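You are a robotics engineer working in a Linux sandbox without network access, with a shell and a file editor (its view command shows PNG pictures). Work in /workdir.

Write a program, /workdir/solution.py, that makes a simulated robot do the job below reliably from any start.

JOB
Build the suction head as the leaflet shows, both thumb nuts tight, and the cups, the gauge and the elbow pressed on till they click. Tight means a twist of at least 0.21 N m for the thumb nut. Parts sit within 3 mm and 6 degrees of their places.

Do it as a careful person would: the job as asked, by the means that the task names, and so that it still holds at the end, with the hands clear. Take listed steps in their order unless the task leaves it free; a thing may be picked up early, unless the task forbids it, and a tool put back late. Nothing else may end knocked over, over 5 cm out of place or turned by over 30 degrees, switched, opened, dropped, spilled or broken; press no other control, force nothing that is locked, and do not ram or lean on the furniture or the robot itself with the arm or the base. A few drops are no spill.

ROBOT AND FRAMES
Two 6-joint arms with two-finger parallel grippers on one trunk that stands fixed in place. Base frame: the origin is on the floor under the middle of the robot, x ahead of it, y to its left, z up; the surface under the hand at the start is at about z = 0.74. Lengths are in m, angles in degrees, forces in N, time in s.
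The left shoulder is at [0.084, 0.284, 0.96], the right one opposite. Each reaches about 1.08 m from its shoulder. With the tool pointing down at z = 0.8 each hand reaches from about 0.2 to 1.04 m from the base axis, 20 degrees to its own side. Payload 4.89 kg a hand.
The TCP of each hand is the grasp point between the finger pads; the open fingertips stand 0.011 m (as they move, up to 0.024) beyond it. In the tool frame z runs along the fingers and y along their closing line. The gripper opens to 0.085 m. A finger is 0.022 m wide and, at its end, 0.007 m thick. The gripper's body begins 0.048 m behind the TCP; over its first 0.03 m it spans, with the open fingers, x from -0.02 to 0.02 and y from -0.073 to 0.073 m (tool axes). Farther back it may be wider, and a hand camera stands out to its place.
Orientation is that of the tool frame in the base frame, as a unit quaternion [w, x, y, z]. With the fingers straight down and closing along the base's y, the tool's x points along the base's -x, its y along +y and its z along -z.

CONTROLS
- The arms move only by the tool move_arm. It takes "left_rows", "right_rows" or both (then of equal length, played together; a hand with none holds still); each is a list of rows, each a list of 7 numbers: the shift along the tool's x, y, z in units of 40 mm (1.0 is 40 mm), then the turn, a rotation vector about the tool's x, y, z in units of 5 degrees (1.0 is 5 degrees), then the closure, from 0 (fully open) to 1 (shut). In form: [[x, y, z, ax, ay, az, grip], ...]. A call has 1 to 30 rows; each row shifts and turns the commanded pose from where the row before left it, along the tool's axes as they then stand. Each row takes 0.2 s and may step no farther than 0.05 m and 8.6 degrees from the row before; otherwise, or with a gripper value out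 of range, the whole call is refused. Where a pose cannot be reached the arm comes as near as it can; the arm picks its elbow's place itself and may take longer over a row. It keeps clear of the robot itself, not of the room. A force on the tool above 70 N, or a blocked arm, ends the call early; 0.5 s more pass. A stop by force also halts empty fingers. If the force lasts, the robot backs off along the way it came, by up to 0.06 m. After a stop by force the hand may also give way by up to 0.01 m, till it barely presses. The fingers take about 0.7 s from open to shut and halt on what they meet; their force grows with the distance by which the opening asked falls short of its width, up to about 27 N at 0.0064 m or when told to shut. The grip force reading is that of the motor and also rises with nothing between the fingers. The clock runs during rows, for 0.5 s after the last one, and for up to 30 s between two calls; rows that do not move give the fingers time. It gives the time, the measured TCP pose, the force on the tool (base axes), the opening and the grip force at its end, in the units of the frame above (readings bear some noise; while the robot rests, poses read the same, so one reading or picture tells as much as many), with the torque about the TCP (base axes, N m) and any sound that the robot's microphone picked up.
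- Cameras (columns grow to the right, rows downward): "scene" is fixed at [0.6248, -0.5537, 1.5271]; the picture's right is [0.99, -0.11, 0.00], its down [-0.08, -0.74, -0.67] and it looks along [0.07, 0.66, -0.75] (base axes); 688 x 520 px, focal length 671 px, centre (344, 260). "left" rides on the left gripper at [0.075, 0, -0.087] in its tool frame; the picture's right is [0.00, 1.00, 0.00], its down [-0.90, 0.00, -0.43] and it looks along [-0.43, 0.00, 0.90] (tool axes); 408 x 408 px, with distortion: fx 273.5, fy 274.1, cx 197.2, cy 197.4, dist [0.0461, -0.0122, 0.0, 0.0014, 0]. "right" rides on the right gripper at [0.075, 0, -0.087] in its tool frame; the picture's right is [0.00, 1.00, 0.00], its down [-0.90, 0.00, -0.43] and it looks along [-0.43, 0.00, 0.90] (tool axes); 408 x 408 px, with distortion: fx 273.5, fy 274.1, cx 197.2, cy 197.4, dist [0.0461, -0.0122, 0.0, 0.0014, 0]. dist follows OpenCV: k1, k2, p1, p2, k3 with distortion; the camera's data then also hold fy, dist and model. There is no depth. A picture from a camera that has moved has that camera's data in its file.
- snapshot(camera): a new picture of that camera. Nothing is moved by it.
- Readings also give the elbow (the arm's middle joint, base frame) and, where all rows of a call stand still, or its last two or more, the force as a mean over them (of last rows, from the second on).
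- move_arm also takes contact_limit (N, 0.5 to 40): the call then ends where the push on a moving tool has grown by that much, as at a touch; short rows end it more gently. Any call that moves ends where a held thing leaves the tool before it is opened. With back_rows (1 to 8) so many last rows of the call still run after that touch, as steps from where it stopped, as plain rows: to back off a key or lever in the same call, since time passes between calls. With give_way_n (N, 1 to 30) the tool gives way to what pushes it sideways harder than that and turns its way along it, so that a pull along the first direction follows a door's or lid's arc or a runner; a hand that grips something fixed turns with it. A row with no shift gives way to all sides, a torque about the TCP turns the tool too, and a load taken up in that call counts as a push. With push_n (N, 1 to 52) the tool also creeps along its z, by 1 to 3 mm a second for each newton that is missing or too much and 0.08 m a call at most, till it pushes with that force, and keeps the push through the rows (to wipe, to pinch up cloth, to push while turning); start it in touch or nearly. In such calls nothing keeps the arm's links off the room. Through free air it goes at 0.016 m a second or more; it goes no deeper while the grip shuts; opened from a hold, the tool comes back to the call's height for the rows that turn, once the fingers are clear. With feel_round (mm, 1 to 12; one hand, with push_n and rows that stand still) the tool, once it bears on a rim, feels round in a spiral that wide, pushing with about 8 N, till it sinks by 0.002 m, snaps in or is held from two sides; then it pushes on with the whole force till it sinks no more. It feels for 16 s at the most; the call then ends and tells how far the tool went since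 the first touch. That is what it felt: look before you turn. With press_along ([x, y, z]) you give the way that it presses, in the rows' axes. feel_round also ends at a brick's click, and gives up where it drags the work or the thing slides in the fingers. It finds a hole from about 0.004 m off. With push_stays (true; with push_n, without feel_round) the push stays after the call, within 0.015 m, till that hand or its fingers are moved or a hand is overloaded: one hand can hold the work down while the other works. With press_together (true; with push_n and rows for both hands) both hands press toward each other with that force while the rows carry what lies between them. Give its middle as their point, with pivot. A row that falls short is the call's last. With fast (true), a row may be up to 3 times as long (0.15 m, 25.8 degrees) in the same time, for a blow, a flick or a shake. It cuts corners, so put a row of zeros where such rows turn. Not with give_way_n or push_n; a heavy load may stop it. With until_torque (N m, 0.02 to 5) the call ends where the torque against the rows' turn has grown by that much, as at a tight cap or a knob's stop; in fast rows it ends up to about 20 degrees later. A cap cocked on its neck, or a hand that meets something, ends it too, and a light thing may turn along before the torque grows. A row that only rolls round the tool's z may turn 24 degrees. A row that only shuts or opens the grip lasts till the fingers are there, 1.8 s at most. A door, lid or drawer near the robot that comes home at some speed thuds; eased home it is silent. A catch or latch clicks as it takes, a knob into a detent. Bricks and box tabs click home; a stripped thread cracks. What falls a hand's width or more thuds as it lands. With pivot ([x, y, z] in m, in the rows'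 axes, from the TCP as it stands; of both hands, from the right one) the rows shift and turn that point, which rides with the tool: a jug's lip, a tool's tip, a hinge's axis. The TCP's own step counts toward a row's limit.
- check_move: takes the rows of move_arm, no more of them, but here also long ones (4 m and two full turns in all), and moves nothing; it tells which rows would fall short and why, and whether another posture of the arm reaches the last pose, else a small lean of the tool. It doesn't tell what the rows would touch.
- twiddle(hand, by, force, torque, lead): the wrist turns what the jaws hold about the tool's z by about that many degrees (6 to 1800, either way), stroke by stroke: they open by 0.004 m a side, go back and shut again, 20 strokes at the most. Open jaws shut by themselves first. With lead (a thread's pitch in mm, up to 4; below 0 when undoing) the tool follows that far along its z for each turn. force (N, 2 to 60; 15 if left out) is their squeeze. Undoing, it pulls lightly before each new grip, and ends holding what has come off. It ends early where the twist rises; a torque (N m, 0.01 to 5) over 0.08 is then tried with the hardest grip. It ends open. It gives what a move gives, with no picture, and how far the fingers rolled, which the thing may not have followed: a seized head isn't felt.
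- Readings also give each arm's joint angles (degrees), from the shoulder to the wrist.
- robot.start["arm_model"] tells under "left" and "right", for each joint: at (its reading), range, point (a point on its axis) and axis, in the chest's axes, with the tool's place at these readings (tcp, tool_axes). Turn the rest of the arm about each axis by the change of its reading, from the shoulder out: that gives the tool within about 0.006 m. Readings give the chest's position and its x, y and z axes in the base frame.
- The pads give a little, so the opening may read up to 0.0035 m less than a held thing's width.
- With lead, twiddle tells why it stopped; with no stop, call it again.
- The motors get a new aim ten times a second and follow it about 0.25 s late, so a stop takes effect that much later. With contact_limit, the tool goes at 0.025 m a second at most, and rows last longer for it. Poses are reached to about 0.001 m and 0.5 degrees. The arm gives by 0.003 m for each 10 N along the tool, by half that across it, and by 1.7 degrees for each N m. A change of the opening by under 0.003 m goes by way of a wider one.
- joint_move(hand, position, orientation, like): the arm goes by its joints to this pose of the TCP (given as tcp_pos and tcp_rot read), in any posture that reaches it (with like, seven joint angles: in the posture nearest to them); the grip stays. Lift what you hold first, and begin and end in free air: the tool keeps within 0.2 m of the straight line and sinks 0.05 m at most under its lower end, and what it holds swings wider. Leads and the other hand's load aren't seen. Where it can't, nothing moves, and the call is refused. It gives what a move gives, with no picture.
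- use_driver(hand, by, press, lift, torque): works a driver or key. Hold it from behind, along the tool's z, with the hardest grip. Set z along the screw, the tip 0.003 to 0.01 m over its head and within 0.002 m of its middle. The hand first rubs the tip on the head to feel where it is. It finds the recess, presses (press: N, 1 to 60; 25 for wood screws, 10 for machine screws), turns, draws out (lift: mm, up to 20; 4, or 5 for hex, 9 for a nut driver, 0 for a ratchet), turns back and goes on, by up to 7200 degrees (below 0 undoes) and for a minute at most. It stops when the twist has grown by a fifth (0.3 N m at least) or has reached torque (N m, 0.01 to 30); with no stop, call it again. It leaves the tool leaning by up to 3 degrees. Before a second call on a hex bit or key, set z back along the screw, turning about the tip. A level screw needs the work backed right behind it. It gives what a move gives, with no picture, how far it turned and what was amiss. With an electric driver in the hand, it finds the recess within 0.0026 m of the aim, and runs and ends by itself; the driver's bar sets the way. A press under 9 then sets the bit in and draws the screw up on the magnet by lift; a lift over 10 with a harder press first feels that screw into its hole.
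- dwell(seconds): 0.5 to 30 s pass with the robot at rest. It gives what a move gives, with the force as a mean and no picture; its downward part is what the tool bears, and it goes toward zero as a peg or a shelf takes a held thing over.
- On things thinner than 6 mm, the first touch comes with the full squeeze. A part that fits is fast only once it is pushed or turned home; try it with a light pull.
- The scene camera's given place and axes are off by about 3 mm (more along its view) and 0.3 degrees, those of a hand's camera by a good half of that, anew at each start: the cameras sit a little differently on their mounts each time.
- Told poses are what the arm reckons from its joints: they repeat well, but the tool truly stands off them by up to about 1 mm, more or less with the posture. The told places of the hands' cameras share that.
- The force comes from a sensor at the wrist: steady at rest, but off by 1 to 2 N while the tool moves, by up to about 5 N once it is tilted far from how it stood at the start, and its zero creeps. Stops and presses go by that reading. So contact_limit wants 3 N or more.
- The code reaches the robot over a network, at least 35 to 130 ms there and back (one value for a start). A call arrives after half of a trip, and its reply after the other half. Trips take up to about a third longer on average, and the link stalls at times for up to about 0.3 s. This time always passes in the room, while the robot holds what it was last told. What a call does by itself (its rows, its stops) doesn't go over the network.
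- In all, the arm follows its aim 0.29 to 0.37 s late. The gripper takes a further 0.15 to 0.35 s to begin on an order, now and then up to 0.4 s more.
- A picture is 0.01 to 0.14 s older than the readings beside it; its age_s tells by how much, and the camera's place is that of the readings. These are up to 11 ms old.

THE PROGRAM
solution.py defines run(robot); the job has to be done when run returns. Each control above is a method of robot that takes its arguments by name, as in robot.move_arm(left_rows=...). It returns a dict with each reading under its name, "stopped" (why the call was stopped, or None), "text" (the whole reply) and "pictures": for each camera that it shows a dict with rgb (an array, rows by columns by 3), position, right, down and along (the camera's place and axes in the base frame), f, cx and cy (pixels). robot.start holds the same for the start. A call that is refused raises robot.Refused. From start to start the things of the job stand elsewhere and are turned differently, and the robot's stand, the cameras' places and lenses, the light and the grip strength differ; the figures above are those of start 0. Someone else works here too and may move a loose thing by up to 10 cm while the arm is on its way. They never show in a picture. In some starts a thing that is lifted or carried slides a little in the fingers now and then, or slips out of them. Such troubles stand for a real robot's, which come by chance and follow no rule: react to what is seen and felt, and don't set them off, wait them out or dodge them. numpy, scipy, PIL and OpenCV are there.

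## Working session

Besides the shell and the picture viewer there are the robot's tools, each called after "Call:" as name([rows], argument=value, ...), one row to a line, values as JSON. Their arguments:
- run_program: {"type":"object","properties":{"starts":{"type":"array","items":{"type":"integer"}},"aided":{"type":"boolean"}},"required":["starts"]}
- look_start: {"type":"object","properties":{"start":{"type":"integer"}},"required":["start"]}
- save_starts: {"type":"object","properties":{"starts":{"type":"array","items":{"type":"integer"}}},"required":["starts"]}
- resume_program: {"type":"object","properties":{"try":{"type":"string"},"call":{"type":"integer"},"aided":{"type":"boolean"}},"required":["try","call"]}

Start 0 reads:
t: 0.0
left_tcp_pos: [0.6812, 0.3938, 1.0608]
left_tcp_rot: [0.001, -0.001, 1.0, 0.001]
left_wrist_force: [0.0, 0.0, 0.0]
left_moment: [0.0, 0.0, 0.0]
left_finger_gap: 0.0852
left_finger_force: 0.0
left_joint angles: [-10.0, 16.5, 0.0, 83.0, 99.6, 90.1, -9.9]
left_elbow: [0.18, 0.434, 1.368]
right_tcp_pos: [0.5408, -0.1478, 1.0809]
right_tcp_rot: [0.0, 0.0, 1.0, 0.001]
right_wrist_force: [0.0, 0.0, 0.0]
right_moment: [0.0, 0.0, 0.0]
right_finger_gap: 0.0852
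right_finger_force: 0.1
right_joint angles: [15.5, 6.5, 0.0, 92.2, 98.8, 90.0, 15.5]
right_elbow: [0.1048, -0.4, 1.3821]
chest position: [-0.0001, -0.0001, 0.96]
chest axes: [[1.0, -0.0002, 0.0], [0.0002, 1.0, 0.0], [0.0, 0.0, 1.0]]
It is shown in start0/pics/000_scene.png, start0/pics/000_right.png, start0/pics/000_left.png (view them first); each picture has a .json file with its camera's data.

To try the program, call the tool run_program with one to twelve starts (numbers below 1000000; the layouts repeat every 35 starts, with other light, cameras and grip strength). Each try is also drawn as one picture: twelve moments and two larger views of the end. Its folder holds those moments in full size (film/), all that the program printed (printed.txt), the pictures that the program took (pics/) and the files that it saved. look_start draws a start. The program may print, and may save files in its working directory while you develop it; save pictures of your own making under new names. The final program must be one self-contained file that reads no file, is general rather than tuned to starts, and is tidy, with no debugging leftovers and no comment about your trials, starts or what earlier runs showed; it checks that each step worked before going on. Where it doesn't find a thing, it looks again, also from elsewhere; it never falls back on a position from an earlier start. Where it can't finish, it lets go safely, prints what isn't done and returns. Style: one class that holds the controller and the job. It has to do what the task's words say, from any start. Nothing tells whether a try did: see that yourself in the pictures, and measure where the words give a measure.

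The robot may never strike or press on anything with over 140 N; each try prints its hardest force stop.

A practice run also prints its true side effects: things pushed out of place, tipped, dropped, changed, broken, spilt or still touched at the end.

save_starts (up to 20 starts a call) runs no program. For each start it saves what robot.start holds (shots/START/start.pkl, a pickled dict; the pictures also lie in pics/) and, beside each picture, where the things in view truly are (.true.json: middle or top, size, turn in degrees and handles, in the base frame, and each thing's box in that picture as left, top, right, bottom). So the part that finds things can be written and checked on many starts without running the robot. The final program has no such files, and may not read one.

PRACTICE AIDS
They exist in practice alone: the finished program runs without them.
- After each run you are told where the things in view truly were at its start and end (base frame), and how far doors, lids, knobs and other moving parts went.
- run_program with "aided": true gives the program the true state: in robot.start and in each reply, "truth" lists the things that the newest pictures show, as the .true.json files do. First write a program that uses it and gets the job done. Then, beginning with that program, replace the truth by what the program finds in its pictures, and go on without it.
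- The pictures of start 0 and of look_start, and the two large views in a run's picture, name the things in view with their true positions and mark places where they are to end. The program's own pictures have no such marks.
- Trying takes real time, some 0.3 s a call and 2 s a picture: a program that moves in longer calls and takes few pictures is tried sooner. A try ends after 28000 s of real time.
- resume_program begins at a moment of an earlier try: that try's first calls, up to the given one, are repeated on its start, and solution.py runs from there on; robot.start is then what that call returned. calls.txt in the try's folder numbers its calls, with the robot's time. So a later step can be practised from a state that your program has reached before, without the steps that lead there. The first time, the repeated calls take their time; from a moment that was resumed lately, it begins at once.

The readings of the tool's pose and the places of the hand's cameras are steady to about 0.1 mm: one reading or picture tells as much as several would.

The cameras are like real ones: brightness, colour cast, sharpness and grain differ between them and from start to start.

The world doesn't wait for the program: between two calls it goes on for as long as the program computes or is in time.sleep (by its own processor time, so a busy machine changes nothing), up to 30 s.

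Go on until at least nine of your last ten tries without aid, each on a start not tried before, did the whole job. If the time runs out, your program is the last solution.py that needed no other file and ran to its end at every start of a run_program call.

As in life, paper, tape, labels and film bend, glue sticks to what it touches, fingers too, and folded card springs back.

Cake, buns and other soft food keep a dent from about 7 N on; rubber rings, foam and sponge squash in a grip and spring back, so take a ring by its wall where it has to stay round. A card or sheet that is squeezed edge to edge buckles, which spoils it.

```bash
cd /workdir && ls -laR . | head -50 && for f in start0/pics/*.json; do echo $f; cat $f; echo; done; nproc; free -g; python3 -c "import cv2, numpy, scipy; print(cv2.__version__, numpy.__version__, scipy.__version__)"
```

```text
.:
total 16
drwxr-xr-x  4 agent agent 4096 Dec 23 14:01 .
drwxr-xr-x 22 root  root  4096 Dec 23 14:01 ..
drwxr-xr-x  2 agent agent 4096 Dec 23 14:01 pics
drwxr-xr-x  3 agent agent 4096 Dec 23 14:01 start0

./pics:
total 8
drwxr-xr-x 2 agent agent 4096 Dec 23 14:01 .
drwxr-xr-x 4 agent agent 4096 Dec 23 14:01 ..

./start0:
total 12
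drwxr-xr-x 3 agent agent 4096 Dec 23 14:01 .
drwxr-xr-x 4 agent agent 4096 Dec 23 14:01 ..
drwxr-xr-x 2 agent agent 4096 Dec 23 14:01 pics

./start0/pics:
total 964
drwxr-xr-x 2 agent agent   4096 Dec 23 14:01 .
drwxr-xr-x 3 agent agent   4096 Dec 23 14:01 ..
-rw-r--r-- 1 agent agent    268 Jan  1  1970 000_left.json
-rw-r--r-- 1 agent agent 210976 Jan  1  1970 000_left.png
-rw-r--r-- 1 agent agent    272 Jan  1  1970 000_right.json
-rw-r--r-- 1 agent agent 244487 Jan  1  1970 000_right.png
-rw-r--r-- 1 agent agent    198 Jan  1  1970 000_scene.json
-rw-r--r-- 1 agent agent 503849 Jan  1  1970 000_scene.png
start0/pics/000_left.json
{"position": [0.606, 0.3935, 1.1483], "right": [-0.0019, 1.0, -0.0003], "down": [0.9023, 0.0018, 0.431], "along": [0.431, 0.0005, -0.9023], "f": 273.5, "cx": 197.2, "cy": 197.4, "fy": 274.1, "dist": [0.0461, -0.0122, 0.0, 0.0014, 0], "model": "radial", "age_s": 0.026}
start0/pics/000_right.json
{"position": [0.4641, -0.1479, 1.1681], "right": [0.0001, 1.0, -0.0007], "down": [0.9026, 0.0002, 0.4307], "along": [0.4307, -0.0008, -0.9026], "f": 273.5, "cx": 197.2, "cy": 197.4, "fy": 274.1, "dist": [0.0461, -0.0122, 0.0, 0.0014, 0], "model": "radial", "age_s": 0.025}
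start0/pics/000_scene.json
{"position": [0.6248, -0.5537, 1.5271], "right": [0.9944, -0.1059, 0.0], "down": [-0.079, -0.7422, -0.6655], "along": [0.0705, 0.6617, -0.7464], "f": 671.4, "cx": 344.0, "cy": 260.0, "age_s": 0.032}
2
               total        used        free      shared  buff/cache   available
Mem:               3           0           3           0           0           3
Swap:              0           0           0
4.12.0 2.3.5 1.16.1
```

View /workdir/start0/pics/000_scene.png

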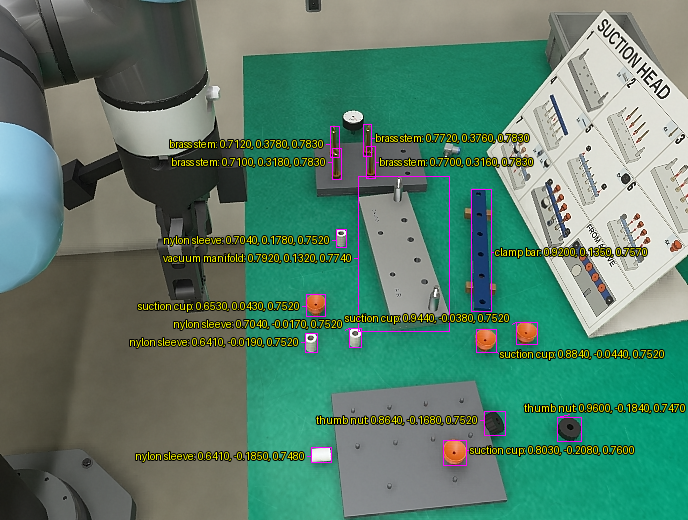

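View /workdir/start0/pics/000_right.png

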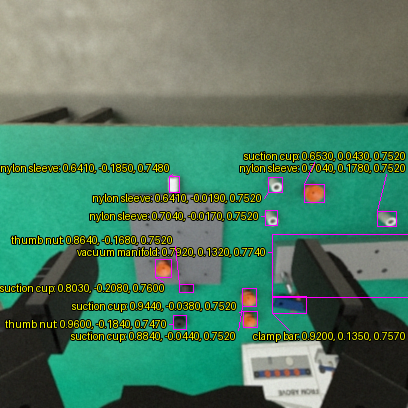

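View /workdir/start0/pics/000_left.png

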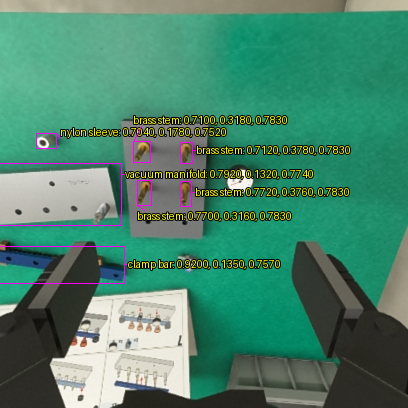

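Call:
save_starts(starts=[0,1,2,3,4,5,6,7,8,9,10,11,12,13,14,15,16,17,18,19])

```text
shots/0: start.pkl, pics/000_scene.true.json, pics/000_right.true.json, pics/000_left.true.json
shots/1: start.pkl, pics/000_scene.true.json, pics/000_right.true.json, pics/000_left.true.json
shots/2: start.pkl, pics/000_scene.true.json, pics/000_right.true.json, pics/000_left.true.json
shots/3: start.pkl, pics/000_scene.true.json, pics/000_right.true.json, pics/000_left.true.json
shots/4: start.pkl, pics/000_scene.true.json, pics/000_right.true.json, pics/000_left.true.json
shots/5: start.pkl, pics/000_scene.true.json, pics/000_right.true.json, pics/000_left.true.json
shots/6: start.pkl, pics/000_scene.true.json, pics/000_right.true.json, pics/000_left.true.json
shots/7: start.pkl, pics/000_scene.true.json, pics/000_right.true.json, pics/000_left.true.json
shots/8: start.pkl, pics/000_scene.true.json, pics/000_right.true.json, pics/000_left.true.json
shots/9: start.pkl, pics/000_scene.true.json, pics/000_right.true.json, pics/000_left.true.json
shots/10: start.pkl, pics/000_scene.true.json, pics/000_right.true.json, pics/000_left.true.json
shots/11: start.pkl, pics/000_scene.true.json, pics/000_right.true.json, pics/000_left.true.json
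shots/12: start.pkl, pics/000_scene.true.json, pics/000_right.true.json, pics/000_left.true.json
shots/13: start.pkl, pics/000_scene.true.json, pics/000_right.true.json, pics/000_left.true.json
shots/14: start.pkl, pics/000_scene.true.json, pics/000_right.true.json, pics/000_left.true.json
shots/15: start.pkl, pics/000_scene.true.json, pics/000_right.true.json, pics/000_left.true.json
shots/16: start.pkl, pics/000_scene.true.json, pics/000_right.true.json, pics/000_left.true.json
shots/17: start.pkl, pics/000_scene.true.json, pics/000_right.true.json, pics/000_left.true.json
shots/18: start.pkl, pics/000_scene.true.json, pics/000_right.true.json, pics/000_left.true.json
shots/19: start.pkl, pics/000_scene.true.json, pics/000_right.true.json, pics/000_left.true.json
```

```bash
cd /workdir && ls -R shots/0 && cat shots/0/pics/000_scene.true.json && python3 -c "
import pickle
d=pickle.load(open('shots/0/start.pkl','rb'))
for k,v in d.items():
    if k=='pictures':
        for c,p in v.items(): print(c,{a:(b if a!='rgb' else b.shape) for a,b in p.items()})
    else: print(k,':',v)
"
```

```text
shots/0:
pics
start.pkl

shots/0/pics:
000_left.json
000_left.png
000_left.true.json
000_right.json
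000_right.png
000_right.true.json
000_scene.json
000_scene.png
000_scene.true.json
{"time_s": 0.0, "things": [{"name": "vacuum manifold", "centre": [0.792, 0.132, 0.774], "size": [0.264, 0.084, 0.069], "yaw": -86.0, "tilt": 0, "foot_top_z": [0.74, 0.809], "box": [358, 176, 449, 331]}, {"name": "brass stem", "centre": [0.712, 0.378, 0.783], "size": [0.016, 0.016, 0.074], "yaw": -92.0, "tilt": 0, "foot_top_z": [0.746, 0.82], "box": [330, 126, 339, 157]}, {"name": "nylon sleeve", "centre": [0.704, 0.178, 0.752], "size": [0.016, 0.016, 0.024], "yaw": 164.0, "tilt": 0, "foot_top_z": [0.74, 0.763], "box": [336, 229, 346, 247]}, {"name": "brass stem", "centre": [0.71, 0.318, 0.783], "size": [0.016, 0.016, 0.074], "yaw": -92.0, "tilt": 0, "foot_top_z": [0.746, 0.82], "box": [332, 148, 341, 179]}, {"name": "nylon sleeve", "centre": [0.704, -0.017, 0.752], "size": [0.016, 0.016, 0.024], "yaw": -142.0, "tilt": 0, "foot_top_z": [0.74, 0.763], "box": [349, 328, 361, 347]}, {"name": "brass stem", "centre": [0.772, 0.376, 0.783], "size": [0.016, 0.016, 0.074], "yaw": -92.0, "tilt": 0, "foot_top_z": [0.746, 0.82], "box": [363, 124, 371, 156]}, {"name": "nylon sleeve", "centre": [0.641, -0.019, 0.752], "size": [0.016, 0.016, 0.024], "yaw": 151.0, "tilt": 0, "foot_top_z": [0.74, 0.763], "box": [305, 333, 317, 352]}, {"name": "brass stem", "centre": [0.77, 0.316, 0.783], "size": [0.016, 0.016, 0.074], "yaw": -92.0, "tilt": 0, "foot_top_z": [0.746, 0.82], "box": [366, 146, 375, 178]}, {"name": "nylon sleeve", "centre": [0.641, -0.185, 0.748], "size": [0.016, 0.016, 0.024], "yaw": -91.0, "tilt": 90, "foot_top_z": [0.738, 0.758], "box": [311, 447, 331, 462]}, {"name": "clamp bar", "centre": [0.92, 0.135, 0.757], "size": [0.256, 0.024, 0.006], "yaw": -102.0, "tilt": 0, "foot_top_z": [0.754, 0.76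], "box": [471, 189, 491, 311]}, {"name": "suction cup", "centre": [0.653, 0.043, 0.752], "size": [0.028, 0.028, 0.024], "yaw": -137.0, "tilt": 0, "foot_top_z": [0.74, 0.764], "box": [306, 294, 325, 316]}, {"name": "suction cup", "centre": [0.944, -0.038, 0.752], "size": [0.028, 0.028, 0.024], "yaw": 107.0, "tilt": 0, "foot_top_z": [0.74, 0.764], "box": [516, 322, 537, 344]}, {"name": "suction cup", "centre": [0.803, -0.208, 0.76], "size": [0.028, 0.028, 0.024], "yaw": 47.0, "tilt": 0, "foot_top_z": [0.748, 0.772], "box": [443, 440, 466, 465]}, {"name": "suction cup", "centre": [0.884, -0.044, 0.752], "size": [0.028, 0.028, 0.024], "yaw": -39.0, "tilt": 0, "foot_top_z": [0.74, 0.764], "box": [476, 329, 496, 352]}, {"name": "thumb nut", "centre": [0.96, -0.184, 0.747], "size": [0.028, 0.028, 0.015], "yaw": -1.0, "tilt": 0, "foot_top_z": [0.74, 0.755], "box": [557, 417, 581, 441]}, {"name": "thumb nut", "centre": [0.864, -0.168, 0.752], "size": [0.028, 0.028, 0.015], "yaw": -114.0, "tilt": 46, "foot_top_z": [0.733, 0.771], "box": [484, 411, 505, 435]}]}stopped : None
text : t: 0.0
left_tcp_pos: [0.6812, 0.3938, 1.0608]
left_tcp_rot: [0.001, -0.001, 1.0, 0.001]
left_wrist_force: [0.0, 0.0, 0.0]
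left_moment: [0.0, 0.0, 0.0]
left_finger_gap: 0.0852
left_finger_force: 0.0
left_joint angles: [-10.0, 16.5, 0.0, 83.0, 99.6, 90.1, -9.9]
left_elbow: [0.18, 0.434, 1.368]
right_tcp_pos: [0.5408, -0.1478, 1.0809]
right_tcp_rot: [0.0, 0.0, 1.0, 0.001]
right_wrist_force: [0.0, 0.0, 0.0]
right_moment: [0.0, 0.0, 0.0]
right_finger_gap: 0.0852
right_finger_force: 0.1
right_joint angles: [15.5, 6.5, 0.0, 92.2, 98.8, 90.0, 15.5]
right_elbow: [0.1048, -0.4, 1.3821]
chest position: [-0.0001, -0.0001, 0.96]
chest axes: [[1.0, -0.0002, 0.0], [0.0002, 1.0, 0.0], [0.0, 0.0, 1.0]]
t : 0.0
left_tcp_pos : [0.6812, 0.3938, 1.0608]
left_tcp_rot : [0.001, -0.001, 1.0, 0.001]
left_wrist_force : [0.0, 0.0, 0.0]
left_moment : [0.0, 0.0, 0.0]
left_finger_gap : 0.0852
left_finger_force : 0.0
left_joint angles : [-10.0, 16.5, 0.0, 83.0, 99.6, 90.1, -9.9]
left_elbow : [0.18, 0.434, 1.368]
right_tcp_pos : [0.5408, -0.1478, 1.0809]
right_tcp_rot : [0.0, 0.0, 1.0, 0.001]
right_wrist_force : [0.0, 0.0, 0.0]
right_moment : [0.0, 0.0, 0.0]
right_finger_gap : 0.0852
right_finger_force : 0.1
right_joint angles : [15.5, 6.5, 0.0, 92.2, 98.8, 90.0, 15.5]
right_elbow : [0.1048, -0.4, 1.3821]
chest position : [-0.0001, -0.0001, 0.96]
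chest axes : [[1.0, -0.0002, 0.0], [0.0002, 1.0, 0.0], [0.0, 0.0, 1.0]]
scene {'position': array([ 0.6248, -0.5537,  1.5271]), 'right': array([ 0.9944, -0.1059,  0.    ]), 'down': array([-0.079 , -0.7422, -0.6655]), 'along': array([ 0.0705,  0.6617, -0.7464]), 'f': 671.4, 'cx': 344.0, 'cy': 260.0, 'age_s': 0.032, 'rgb': (520, 688, 3)}
right {'position': array([ 0.4641, -0.1479,  1.1681]), 'right': array([ 1.e-04,  1.e+00, -7.e-04]), 'down': array([9.026e-01, 2.000e-04, 4.307e-01]), 'along': array([ 4.307e-01, -8.000e-04, -9.026e-01]), 'f': 273.5, 'cx': 197.2, 'cy': 197.4, 'fy': 274.1, 'dist': array([ 0.0461, -0.0122,  0.    ,  0.0014,  0.    ]), 'model': 'radial', 'age_s': 0.025, 'rgb': (408, 408, 3)}
left {'position': array([0.606 , 0.3935, 1.1483]), 'right': array([-1.9e-03,  1.0e+00, -3.0e-04]), 'down': array([0.9023, 0.0018, 0.431 ]), 'along': array([ 4.310e-01,  5.000e-04, -9.023e-01]), 'f': 273.5, 'cx': 197.2, 'cy': 197.4, 'fy': 274.1, 'dist': array([ 0.0461, -0.0122,  0.    ,  0.0014,  0.    ]), 'model': 'radial', 'age_s': 0.026, 'rgb': (408, 408, 3)}
arm_model : {'left': {'at': [-10.03, 16.48, 0.0, 83.01, 99.55, 90.06, -9.92], 'range': [[-170.0, 170.0], [-95.0, 112.0], [0.0, 0.0], [2.0, 164.0], [-66.0, 273.0], [-170.0, 170.0], [-175.0, 175.0]], 'point': [[0.06, 0.42, 0.0], [0.084, 0.2841, 0.0], [0.084, 0.2841, 0.0], [0.1799, 0.4341, 0.4075], [0.5607, 0.5014, 0.3429], [0.5828, 0.3764, 0.3429], [0.6813, 0.3939, 0.243]], 'axis': [[0.0, 0.0, -1.0], [-0.1742, 0.9847, 0.0], [0.0, 0.0, 0.0], [-0.1742, 0.9847, 0.0], [0.1742, -0.9847, 0.0], [0.9847, 0.1742, 0.0011], [-0.0009, -0.0012, 1.0]], 'slides': [False, False, False, False, False, False, False], 'tcp': [0.6815, 0.3941, 0.101], 'tool_axes': [[-1.0, -0.0019, -0.0009], [-0.0019, 1.0, 0.0012], [0.0009, 0.0012, -1.0]]},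 'right': {'at': [15.49, 6.53, 0.0, 92.19, 98.77, 89.96, 15.51], 'range': [[-170.0, 170.0], [-95.0, 112.0], [0.0, 0.0], [2.0, 164.0], [-66.0, 273.0], [-170.0, 170.0], [-175.0, 175.0]], 'point': [[0.06, -0.42, 0.0], [0.0232, -0.287, 0.0], [0.0232, -0.287, 0.0], [0.1047, -0.4003, 0.4222], [0.4781, -0.2969, 0.3628], [0.4442, -0.1745, 0.3628], [0.5406, -0.1477, 0.2628]], 'axis': [[0.0, 0.0, 1.0], [-0.267, 0.9637, 0.0], [0.0, 0.0, 0.0], [-0.267, 0.9637, 0.0], [0.267, -0.9637, 0.0], [-0.9637, -0.267, -0.0007], [0.0005, 0.0009, -1.0]], 'slides': [False, False, False, False, False, False, False], 'tcp': [0.5407, -0.1476, 0.1208], 'tool_axes': [[-1.0, 0.0004, -0.0005], [0.0004, 1.0, 0.0009], [0.0005, 0.0009, -1.0]]}}
```

Call:
save_starts(starts=[20,21,22,23,24,25,26,27,28,29,30,31,32,33,34])

```text
shots/20: start.pkl, pics/000_scene.true.json, pics/000_right.true.json, pics/000_left.true.json
shots/21: start.pkl, pics/000_scene.true.json, pics/000_right.true.json, pics/000_left.true.json
shots/22: start.pkl, pics/000_scene.true.json, pics/000_right.true.json, pics/000_left.true.json
shots/23: start.pkl, pics/000_scene.true.json, pics/000_right.true.json, pics/000_left.true.json
shots/24: start.pkl, pics/000_scene.true.json, pics/000_right.true.json, pics/000_left.true.json
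shots/25: start.pkl, pics/000_scene.true.json, pics/000_right.true.json, pics/000_left.true.json
shots/26: start.pkl, pics/000_scene.true.json, pics/000_right.true.json, pics/000_left.true.json
shots/27: start.pkl, pics/000_scene.true.json, pics/000_right.true.json, pics/000_left.true.json
shots/28: start.pkl, pics/000_scene.true.json, pics/000_right.true.json, pics/000_left.true.json
shots/29: start.pkl, pics/000_scene.true.json, pics/000_right.true.json, pics/000_left.true.json
shots/30: start.pkl, pics/000_scene.true.json, pics/000_right.true.json, pics/000_left.true.json
shots/31: start.pkl, pics/000_scene.true.json, pics/000_right.true.json, pics/000_left.true.json
shots/32: start.pkl, pics/000_scene.true.json, pics/000_right.true.json, pics/000_left.true.json
shots/33: start.pkl, pics/000_scene.true.json, pics/000_right.true.json, pics/000_left.true.json
shots/34: start.pkl, pics/000_scene.true.json, pics/000_right.true.json, pics/000_left.true.json
```

```bash
cd /workdir && mkdir -p v && python3 -c "
from PIL import Image
import numpy as np
for g in range(6):
    ids=list(range(g*6,min(35,g*6+6)))
    W=Image.new('RGB',(688*3,520*2))
    for i,s in enumerate(ids):
        W.paste(Image.open(f'shots/{s}/pics/000_scene.png'),(688*(i%3),520*(i//3)))
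    W.save(f'v/scenes{g}.png')
im=Image.open('shots/0/pics/000_scene.png').crop((480,0,688,350)).resize((208*4,350*4),Image.LANCZOS); im.save('v/leaf0.png')
"
```

```text
(no output)
```

View /workdir/v/scenes0.png

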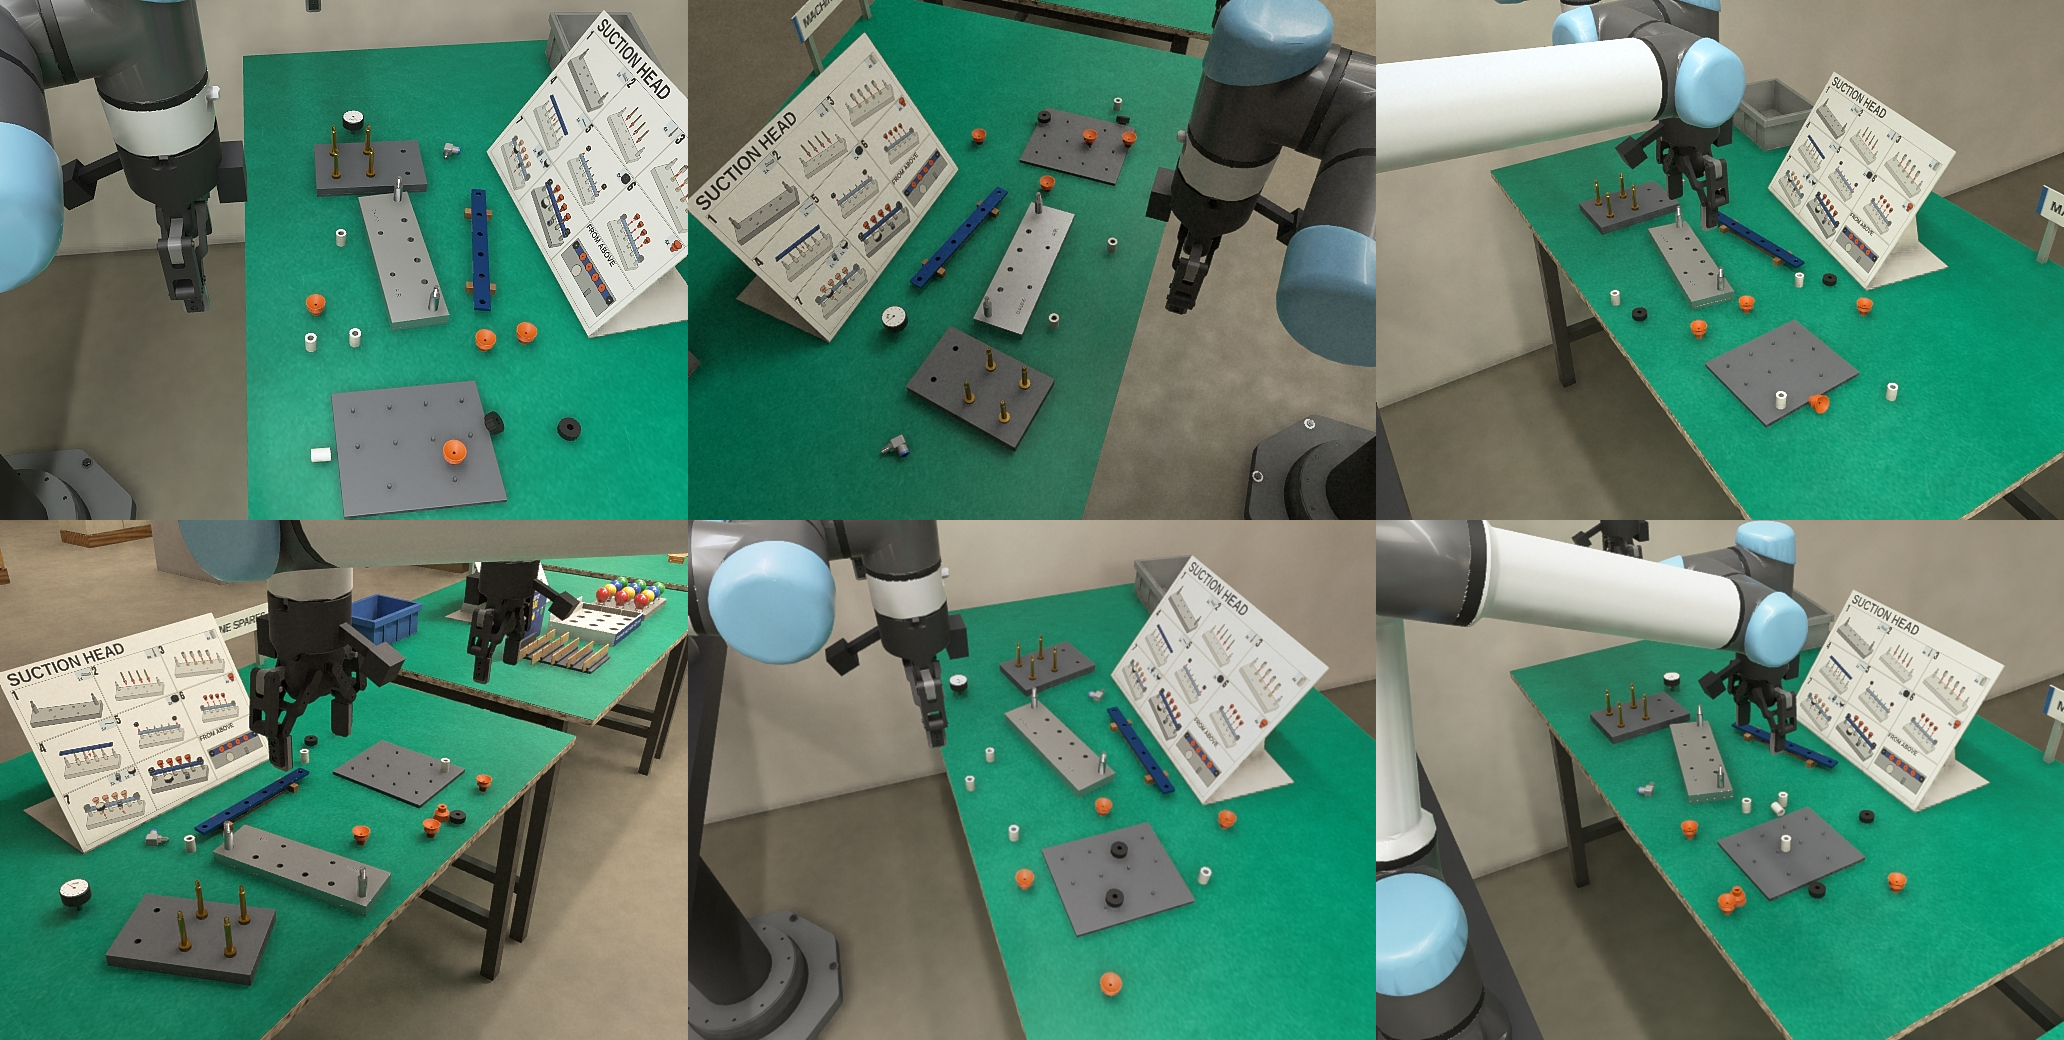

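View /workdir/v/leaf0.png

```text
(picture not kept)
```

```bash
cd /workdir && python3 -c "
import json,glob
for s in range(35):
    T={}
    for c in ['scene','left','right']:
        for t in json.load(open(f'shots/{s}/pics/000_{c}.true.json'))['things']:
            T[(t['name'],tuple(t['centre']))]=t
    from collections import Counter
    cnt=Counter(k[0] for k in T)
    m=[t for t in T.values() if t['name']=='vacuum manifold']
    b=[t for t in T.values() if t['name']=='clamp bar']
    print(s, len(T), 'man',[(t['centre'],t['yaw']) for t in m],'bar',[(t['centre'][:2],t['yaw']) for t in b])
    print('     odd:',[(t['name'][-6:],t['centre'],t['tilt']) for t in T.values() if t['tilt']>2])
names=set()
for f in glob.glob('shots/*/pics/*.true.json'):
    for t in json.load(open(f))['things']: names.add((t['name'],tuple(t['size']),tuple(t.keys())))
for n in sorted(names): print(n)
"
```

```text
0 16 man [([0.792, 0.132, 0.774], -86.0)] bar [([0.92, 0.135], -102.0)]
     odd: [('sleeve', [0.641, -0.185, 0.748], 90), ('mb nut', [0.864, -0.168, 0.752], 46)]
1 16 man [([0.807, 0.039, 0.774], -92.0)] bar [([0.939, 0.017], -104.0)]
     odd: [('mb nut', [0.743, -0.375, 0.751], 34)]
2 16 man [([0.766, 0.093, 0.774], -100.0)] bar [([0.921, 0.086], -80.0)]
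     odd: [('on cup', [0.749, -0.34, 0.751], 68)]
3 16 man [([0.711, 0.112, 0.774], 10.0)] bar [([0.893, 0.021], -91.0)]
     odd: [('on cup', [0.617, -0.149, 0.752], 180)]
4 16 man [([0.821, -0.065, 0.774], -75.0)] bar [([0.971, -0.126], -90.0)]
     odd: []
5 16 man [([0.659, 0.039, 0.774], -109.0)] bar [([0.834, -0.006], -70.0)]
     odd: [('sleeve', [0.705, -0.179, 0.748], 90), ('on cup', [0.519, -0.335, 0.752], 180)]
6 16 man [([0.653, 0.004, 0.774], -90.0)] bar [([0.81, 0.038], -95.0)]
     odd: [('mb nut', [0.715, -0.391, 0.751], 35)]
7 16 man [([0.783, 0.07, 0.774], -97.0)] bar [([0.893, 0.055], -82.0)]
     odd: [('sleeve', [0.646, -0.284, 0.748], 90)]
8 16 man [([0.894, 0.072, 0.774], -94.0)] bar [([0.985, 0.1], -90.0)]
     odd: [('mb nut', [0.904, -0.11, 0.756], 6)]
9 16 man [([0.784, -0.099, 0.774], -85.0)] bar [([0.935, -0.104], -80.0)]
     odd: [('on cup', [0.896, -0.514, 0.752], 180)]
10 16 man [([0.848, 0.085, 0.774], -98.0)] bar [([0.972, 0.079], -91.0)]
     odd: []
11 16 man [([0.614, 0.048, 0.774], 146.0)] bar [([0.792, -0.047], -89.0)]
     odd: []
12 16 man [([0.663, 0.049, 0.774], -87.0)] bar [([0.83, 0.099], -102.0)]
     odd: [('mb nut', [0.778, -0.325, 0.749], 14)]
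13 16 man [([0.653, -0.031, 0.774], 27.0)] bar [([0.86, -0.036], -101.0)]
     odd: []
14 16 man [([0.594, -0.107, 0.774], 94.0)] bar [([0.83, -0.095], -87.0)]
     odd: []
15 16 man [([0.73, -0.082, 0.774], -97.0)] bar [([0.835, -0.1], -90.0)]
     odd: []
16 16 man [([0.687, -0.063, 0.774], -121.0)] bar [([0.883, -0.165], -83.0)]
     odd: []
17 16 man [([0.585, 0.08, 0.774], 78.0)] bar [([0.837, 0.055], -86.0)]
     odd: [('mb nut', [0.774, -0.313, 0.752], 48)]
18 16 man [([0.834, -0.041, 0.774], -92.0)] bar [([0.966, -0.042], -94.0)]
     odd: [('sleeve', [0.928, -0.34, 0.748], 90)]
19 16 man [([0.753, 0.066, 0.774], 93.0)] bar [([0.861, 0.075], -87.0)]
     odd: [('sleeve', [0.671, -0.278, 0.748], 90)]
20 16 man [([0.656, 0.006, 0.774], -11.0)] bar [([0.846, 0.047], -89.0)]
     odd: [('on cup', [0.51, -0.271, 0.752], 180)]
21 16 man [([0.724, 0.068, 0.774], -97.0)] bar [([0.831, 0.002], -95.0)]
     odd: []
22 16 man [([0.834, 0.081, 0.774], -87.0)] bar [([0.949, 0.016], -91.0)]
     odd: [('sleeve', [0.925, -0.199, 0.748], 90)]
23 16 man [([0.774, -0.103, 0.774], 100.0)] bar [([0.888, -0.115], -89.0)]
     odd: []
24 16 man [([0.678, 0.067, 0.774], -86.0)] bar [([0.806, 0.12], -82.0)]
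     odd: [('on cup', [0.806, -0.205, 0.752], 180)]
25 16 man [([0.733, 0.056, 0.774], -95.0)] bar [([0.825, 0.076], -92.0)]
     odd: []
26 16 man [([0.654, -0.057, 0.774], 89.0)] bar [([0.798, -0.033], -98.0)]
     odd: []
27 16 man [([0.666, 0.12, 0.774], -118.0)] bar [([0.882, 0.101], -90.0)]
     odd: []
28 16 man [([0.788, -0.075, 0.774], 106.0)] bar [([0.921, -0.065], -82.0)]
     odd: []
29 16 man [([0.737, 0.029, 0.774], -99.0)] bar [([0.848, -0.005], -86.0)]
     odd: []
30 16 man [([0.726, 0.014, 0.774], -80.0)] bar [([0.835, 0.0], -90.0)]
     odd: []
31 16 man [([0.71, 0.052, 0.774], -89.0)] bar [([0.863, 0.096], -92.0)]
     odd: []
32 16 man [([0.721, 0.105, 0.774], -87.0)] bar [([0.818, 0.116], -89.0)]
     odd: []
33 16 man [([0.7, -0.022, 0.774], -117.0)] bar [([0.841, -0.007], -89.0)]
     odd: []
34 16 man [([0.721, -0.054, 0.774], -104.0)] bar [([0.835, -0.05], -90.0)]
     odd: [('mb nut', [0.565, -0.322, 0.751], 35)]
('brass stem', (0.016, 0.016, 0.074), ('name', 'centre', 'size', 'yaw', 'tilt', 'foot_top_z'))
('brass stem', (0.016, 0.016, 0.074), ('name', 'centre', 'size', 'yaw', 'tilt', 'foot_top_z', 'box'))
('clamp bar', (0.256, 0.024, 0.006), ('name', 'centre', 'size', 'yaw', 'tilt', 'foot_top_z'))
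('clamp bar', (0.256, 0.024, 0.006), ('name', 'centre', 'size', 'yaw', 'tilt', 'foot_top_z', 'box'))
('nylon sleeve', (0.016, 0.016, 0.024), ('name', 'centre', 'size', 'yaw', 'tilt', 'foot_top_z'))
('nylon sleeve', (0.016, 0.016, 0.024), ('name', 'centre', 'size', 'yaw', 'tilt', 'foot_top_z', 'box'))
('suction cup', (0.028, 0.028, 0.024), ('name', 'centre', 'size', 'yaw', 'tilt', 'foot_top_z'))
('suction cup', (0.028, 0.028, 0.024), ('name', 'centre', 'size', 'yaw', 'tilt', 'foot_top_z', 'box'))
('thumb nut', (0.028, 0.028, 0.015), ('name', 'centre', 'size', 'yaw', 'tilt', 'foot_top_z'))
('thumb nut', (0.028, 0.028, 0.015), ('name', 'centre', 'size', 'yaw', 'tilt', 'foot_top_z', 'box'))
('vacuum manifold', (0.264, 0.084, 0.069), ('name', 'centre', 'size', 'yaw', 'tilt', 'foot_top_z'))
('vacuum manifold', (0.264, 0.084, 0.069), ('name', 'centre', 'size', 'yaw', 'tilt', 'foot_top_z', 'box'))
```

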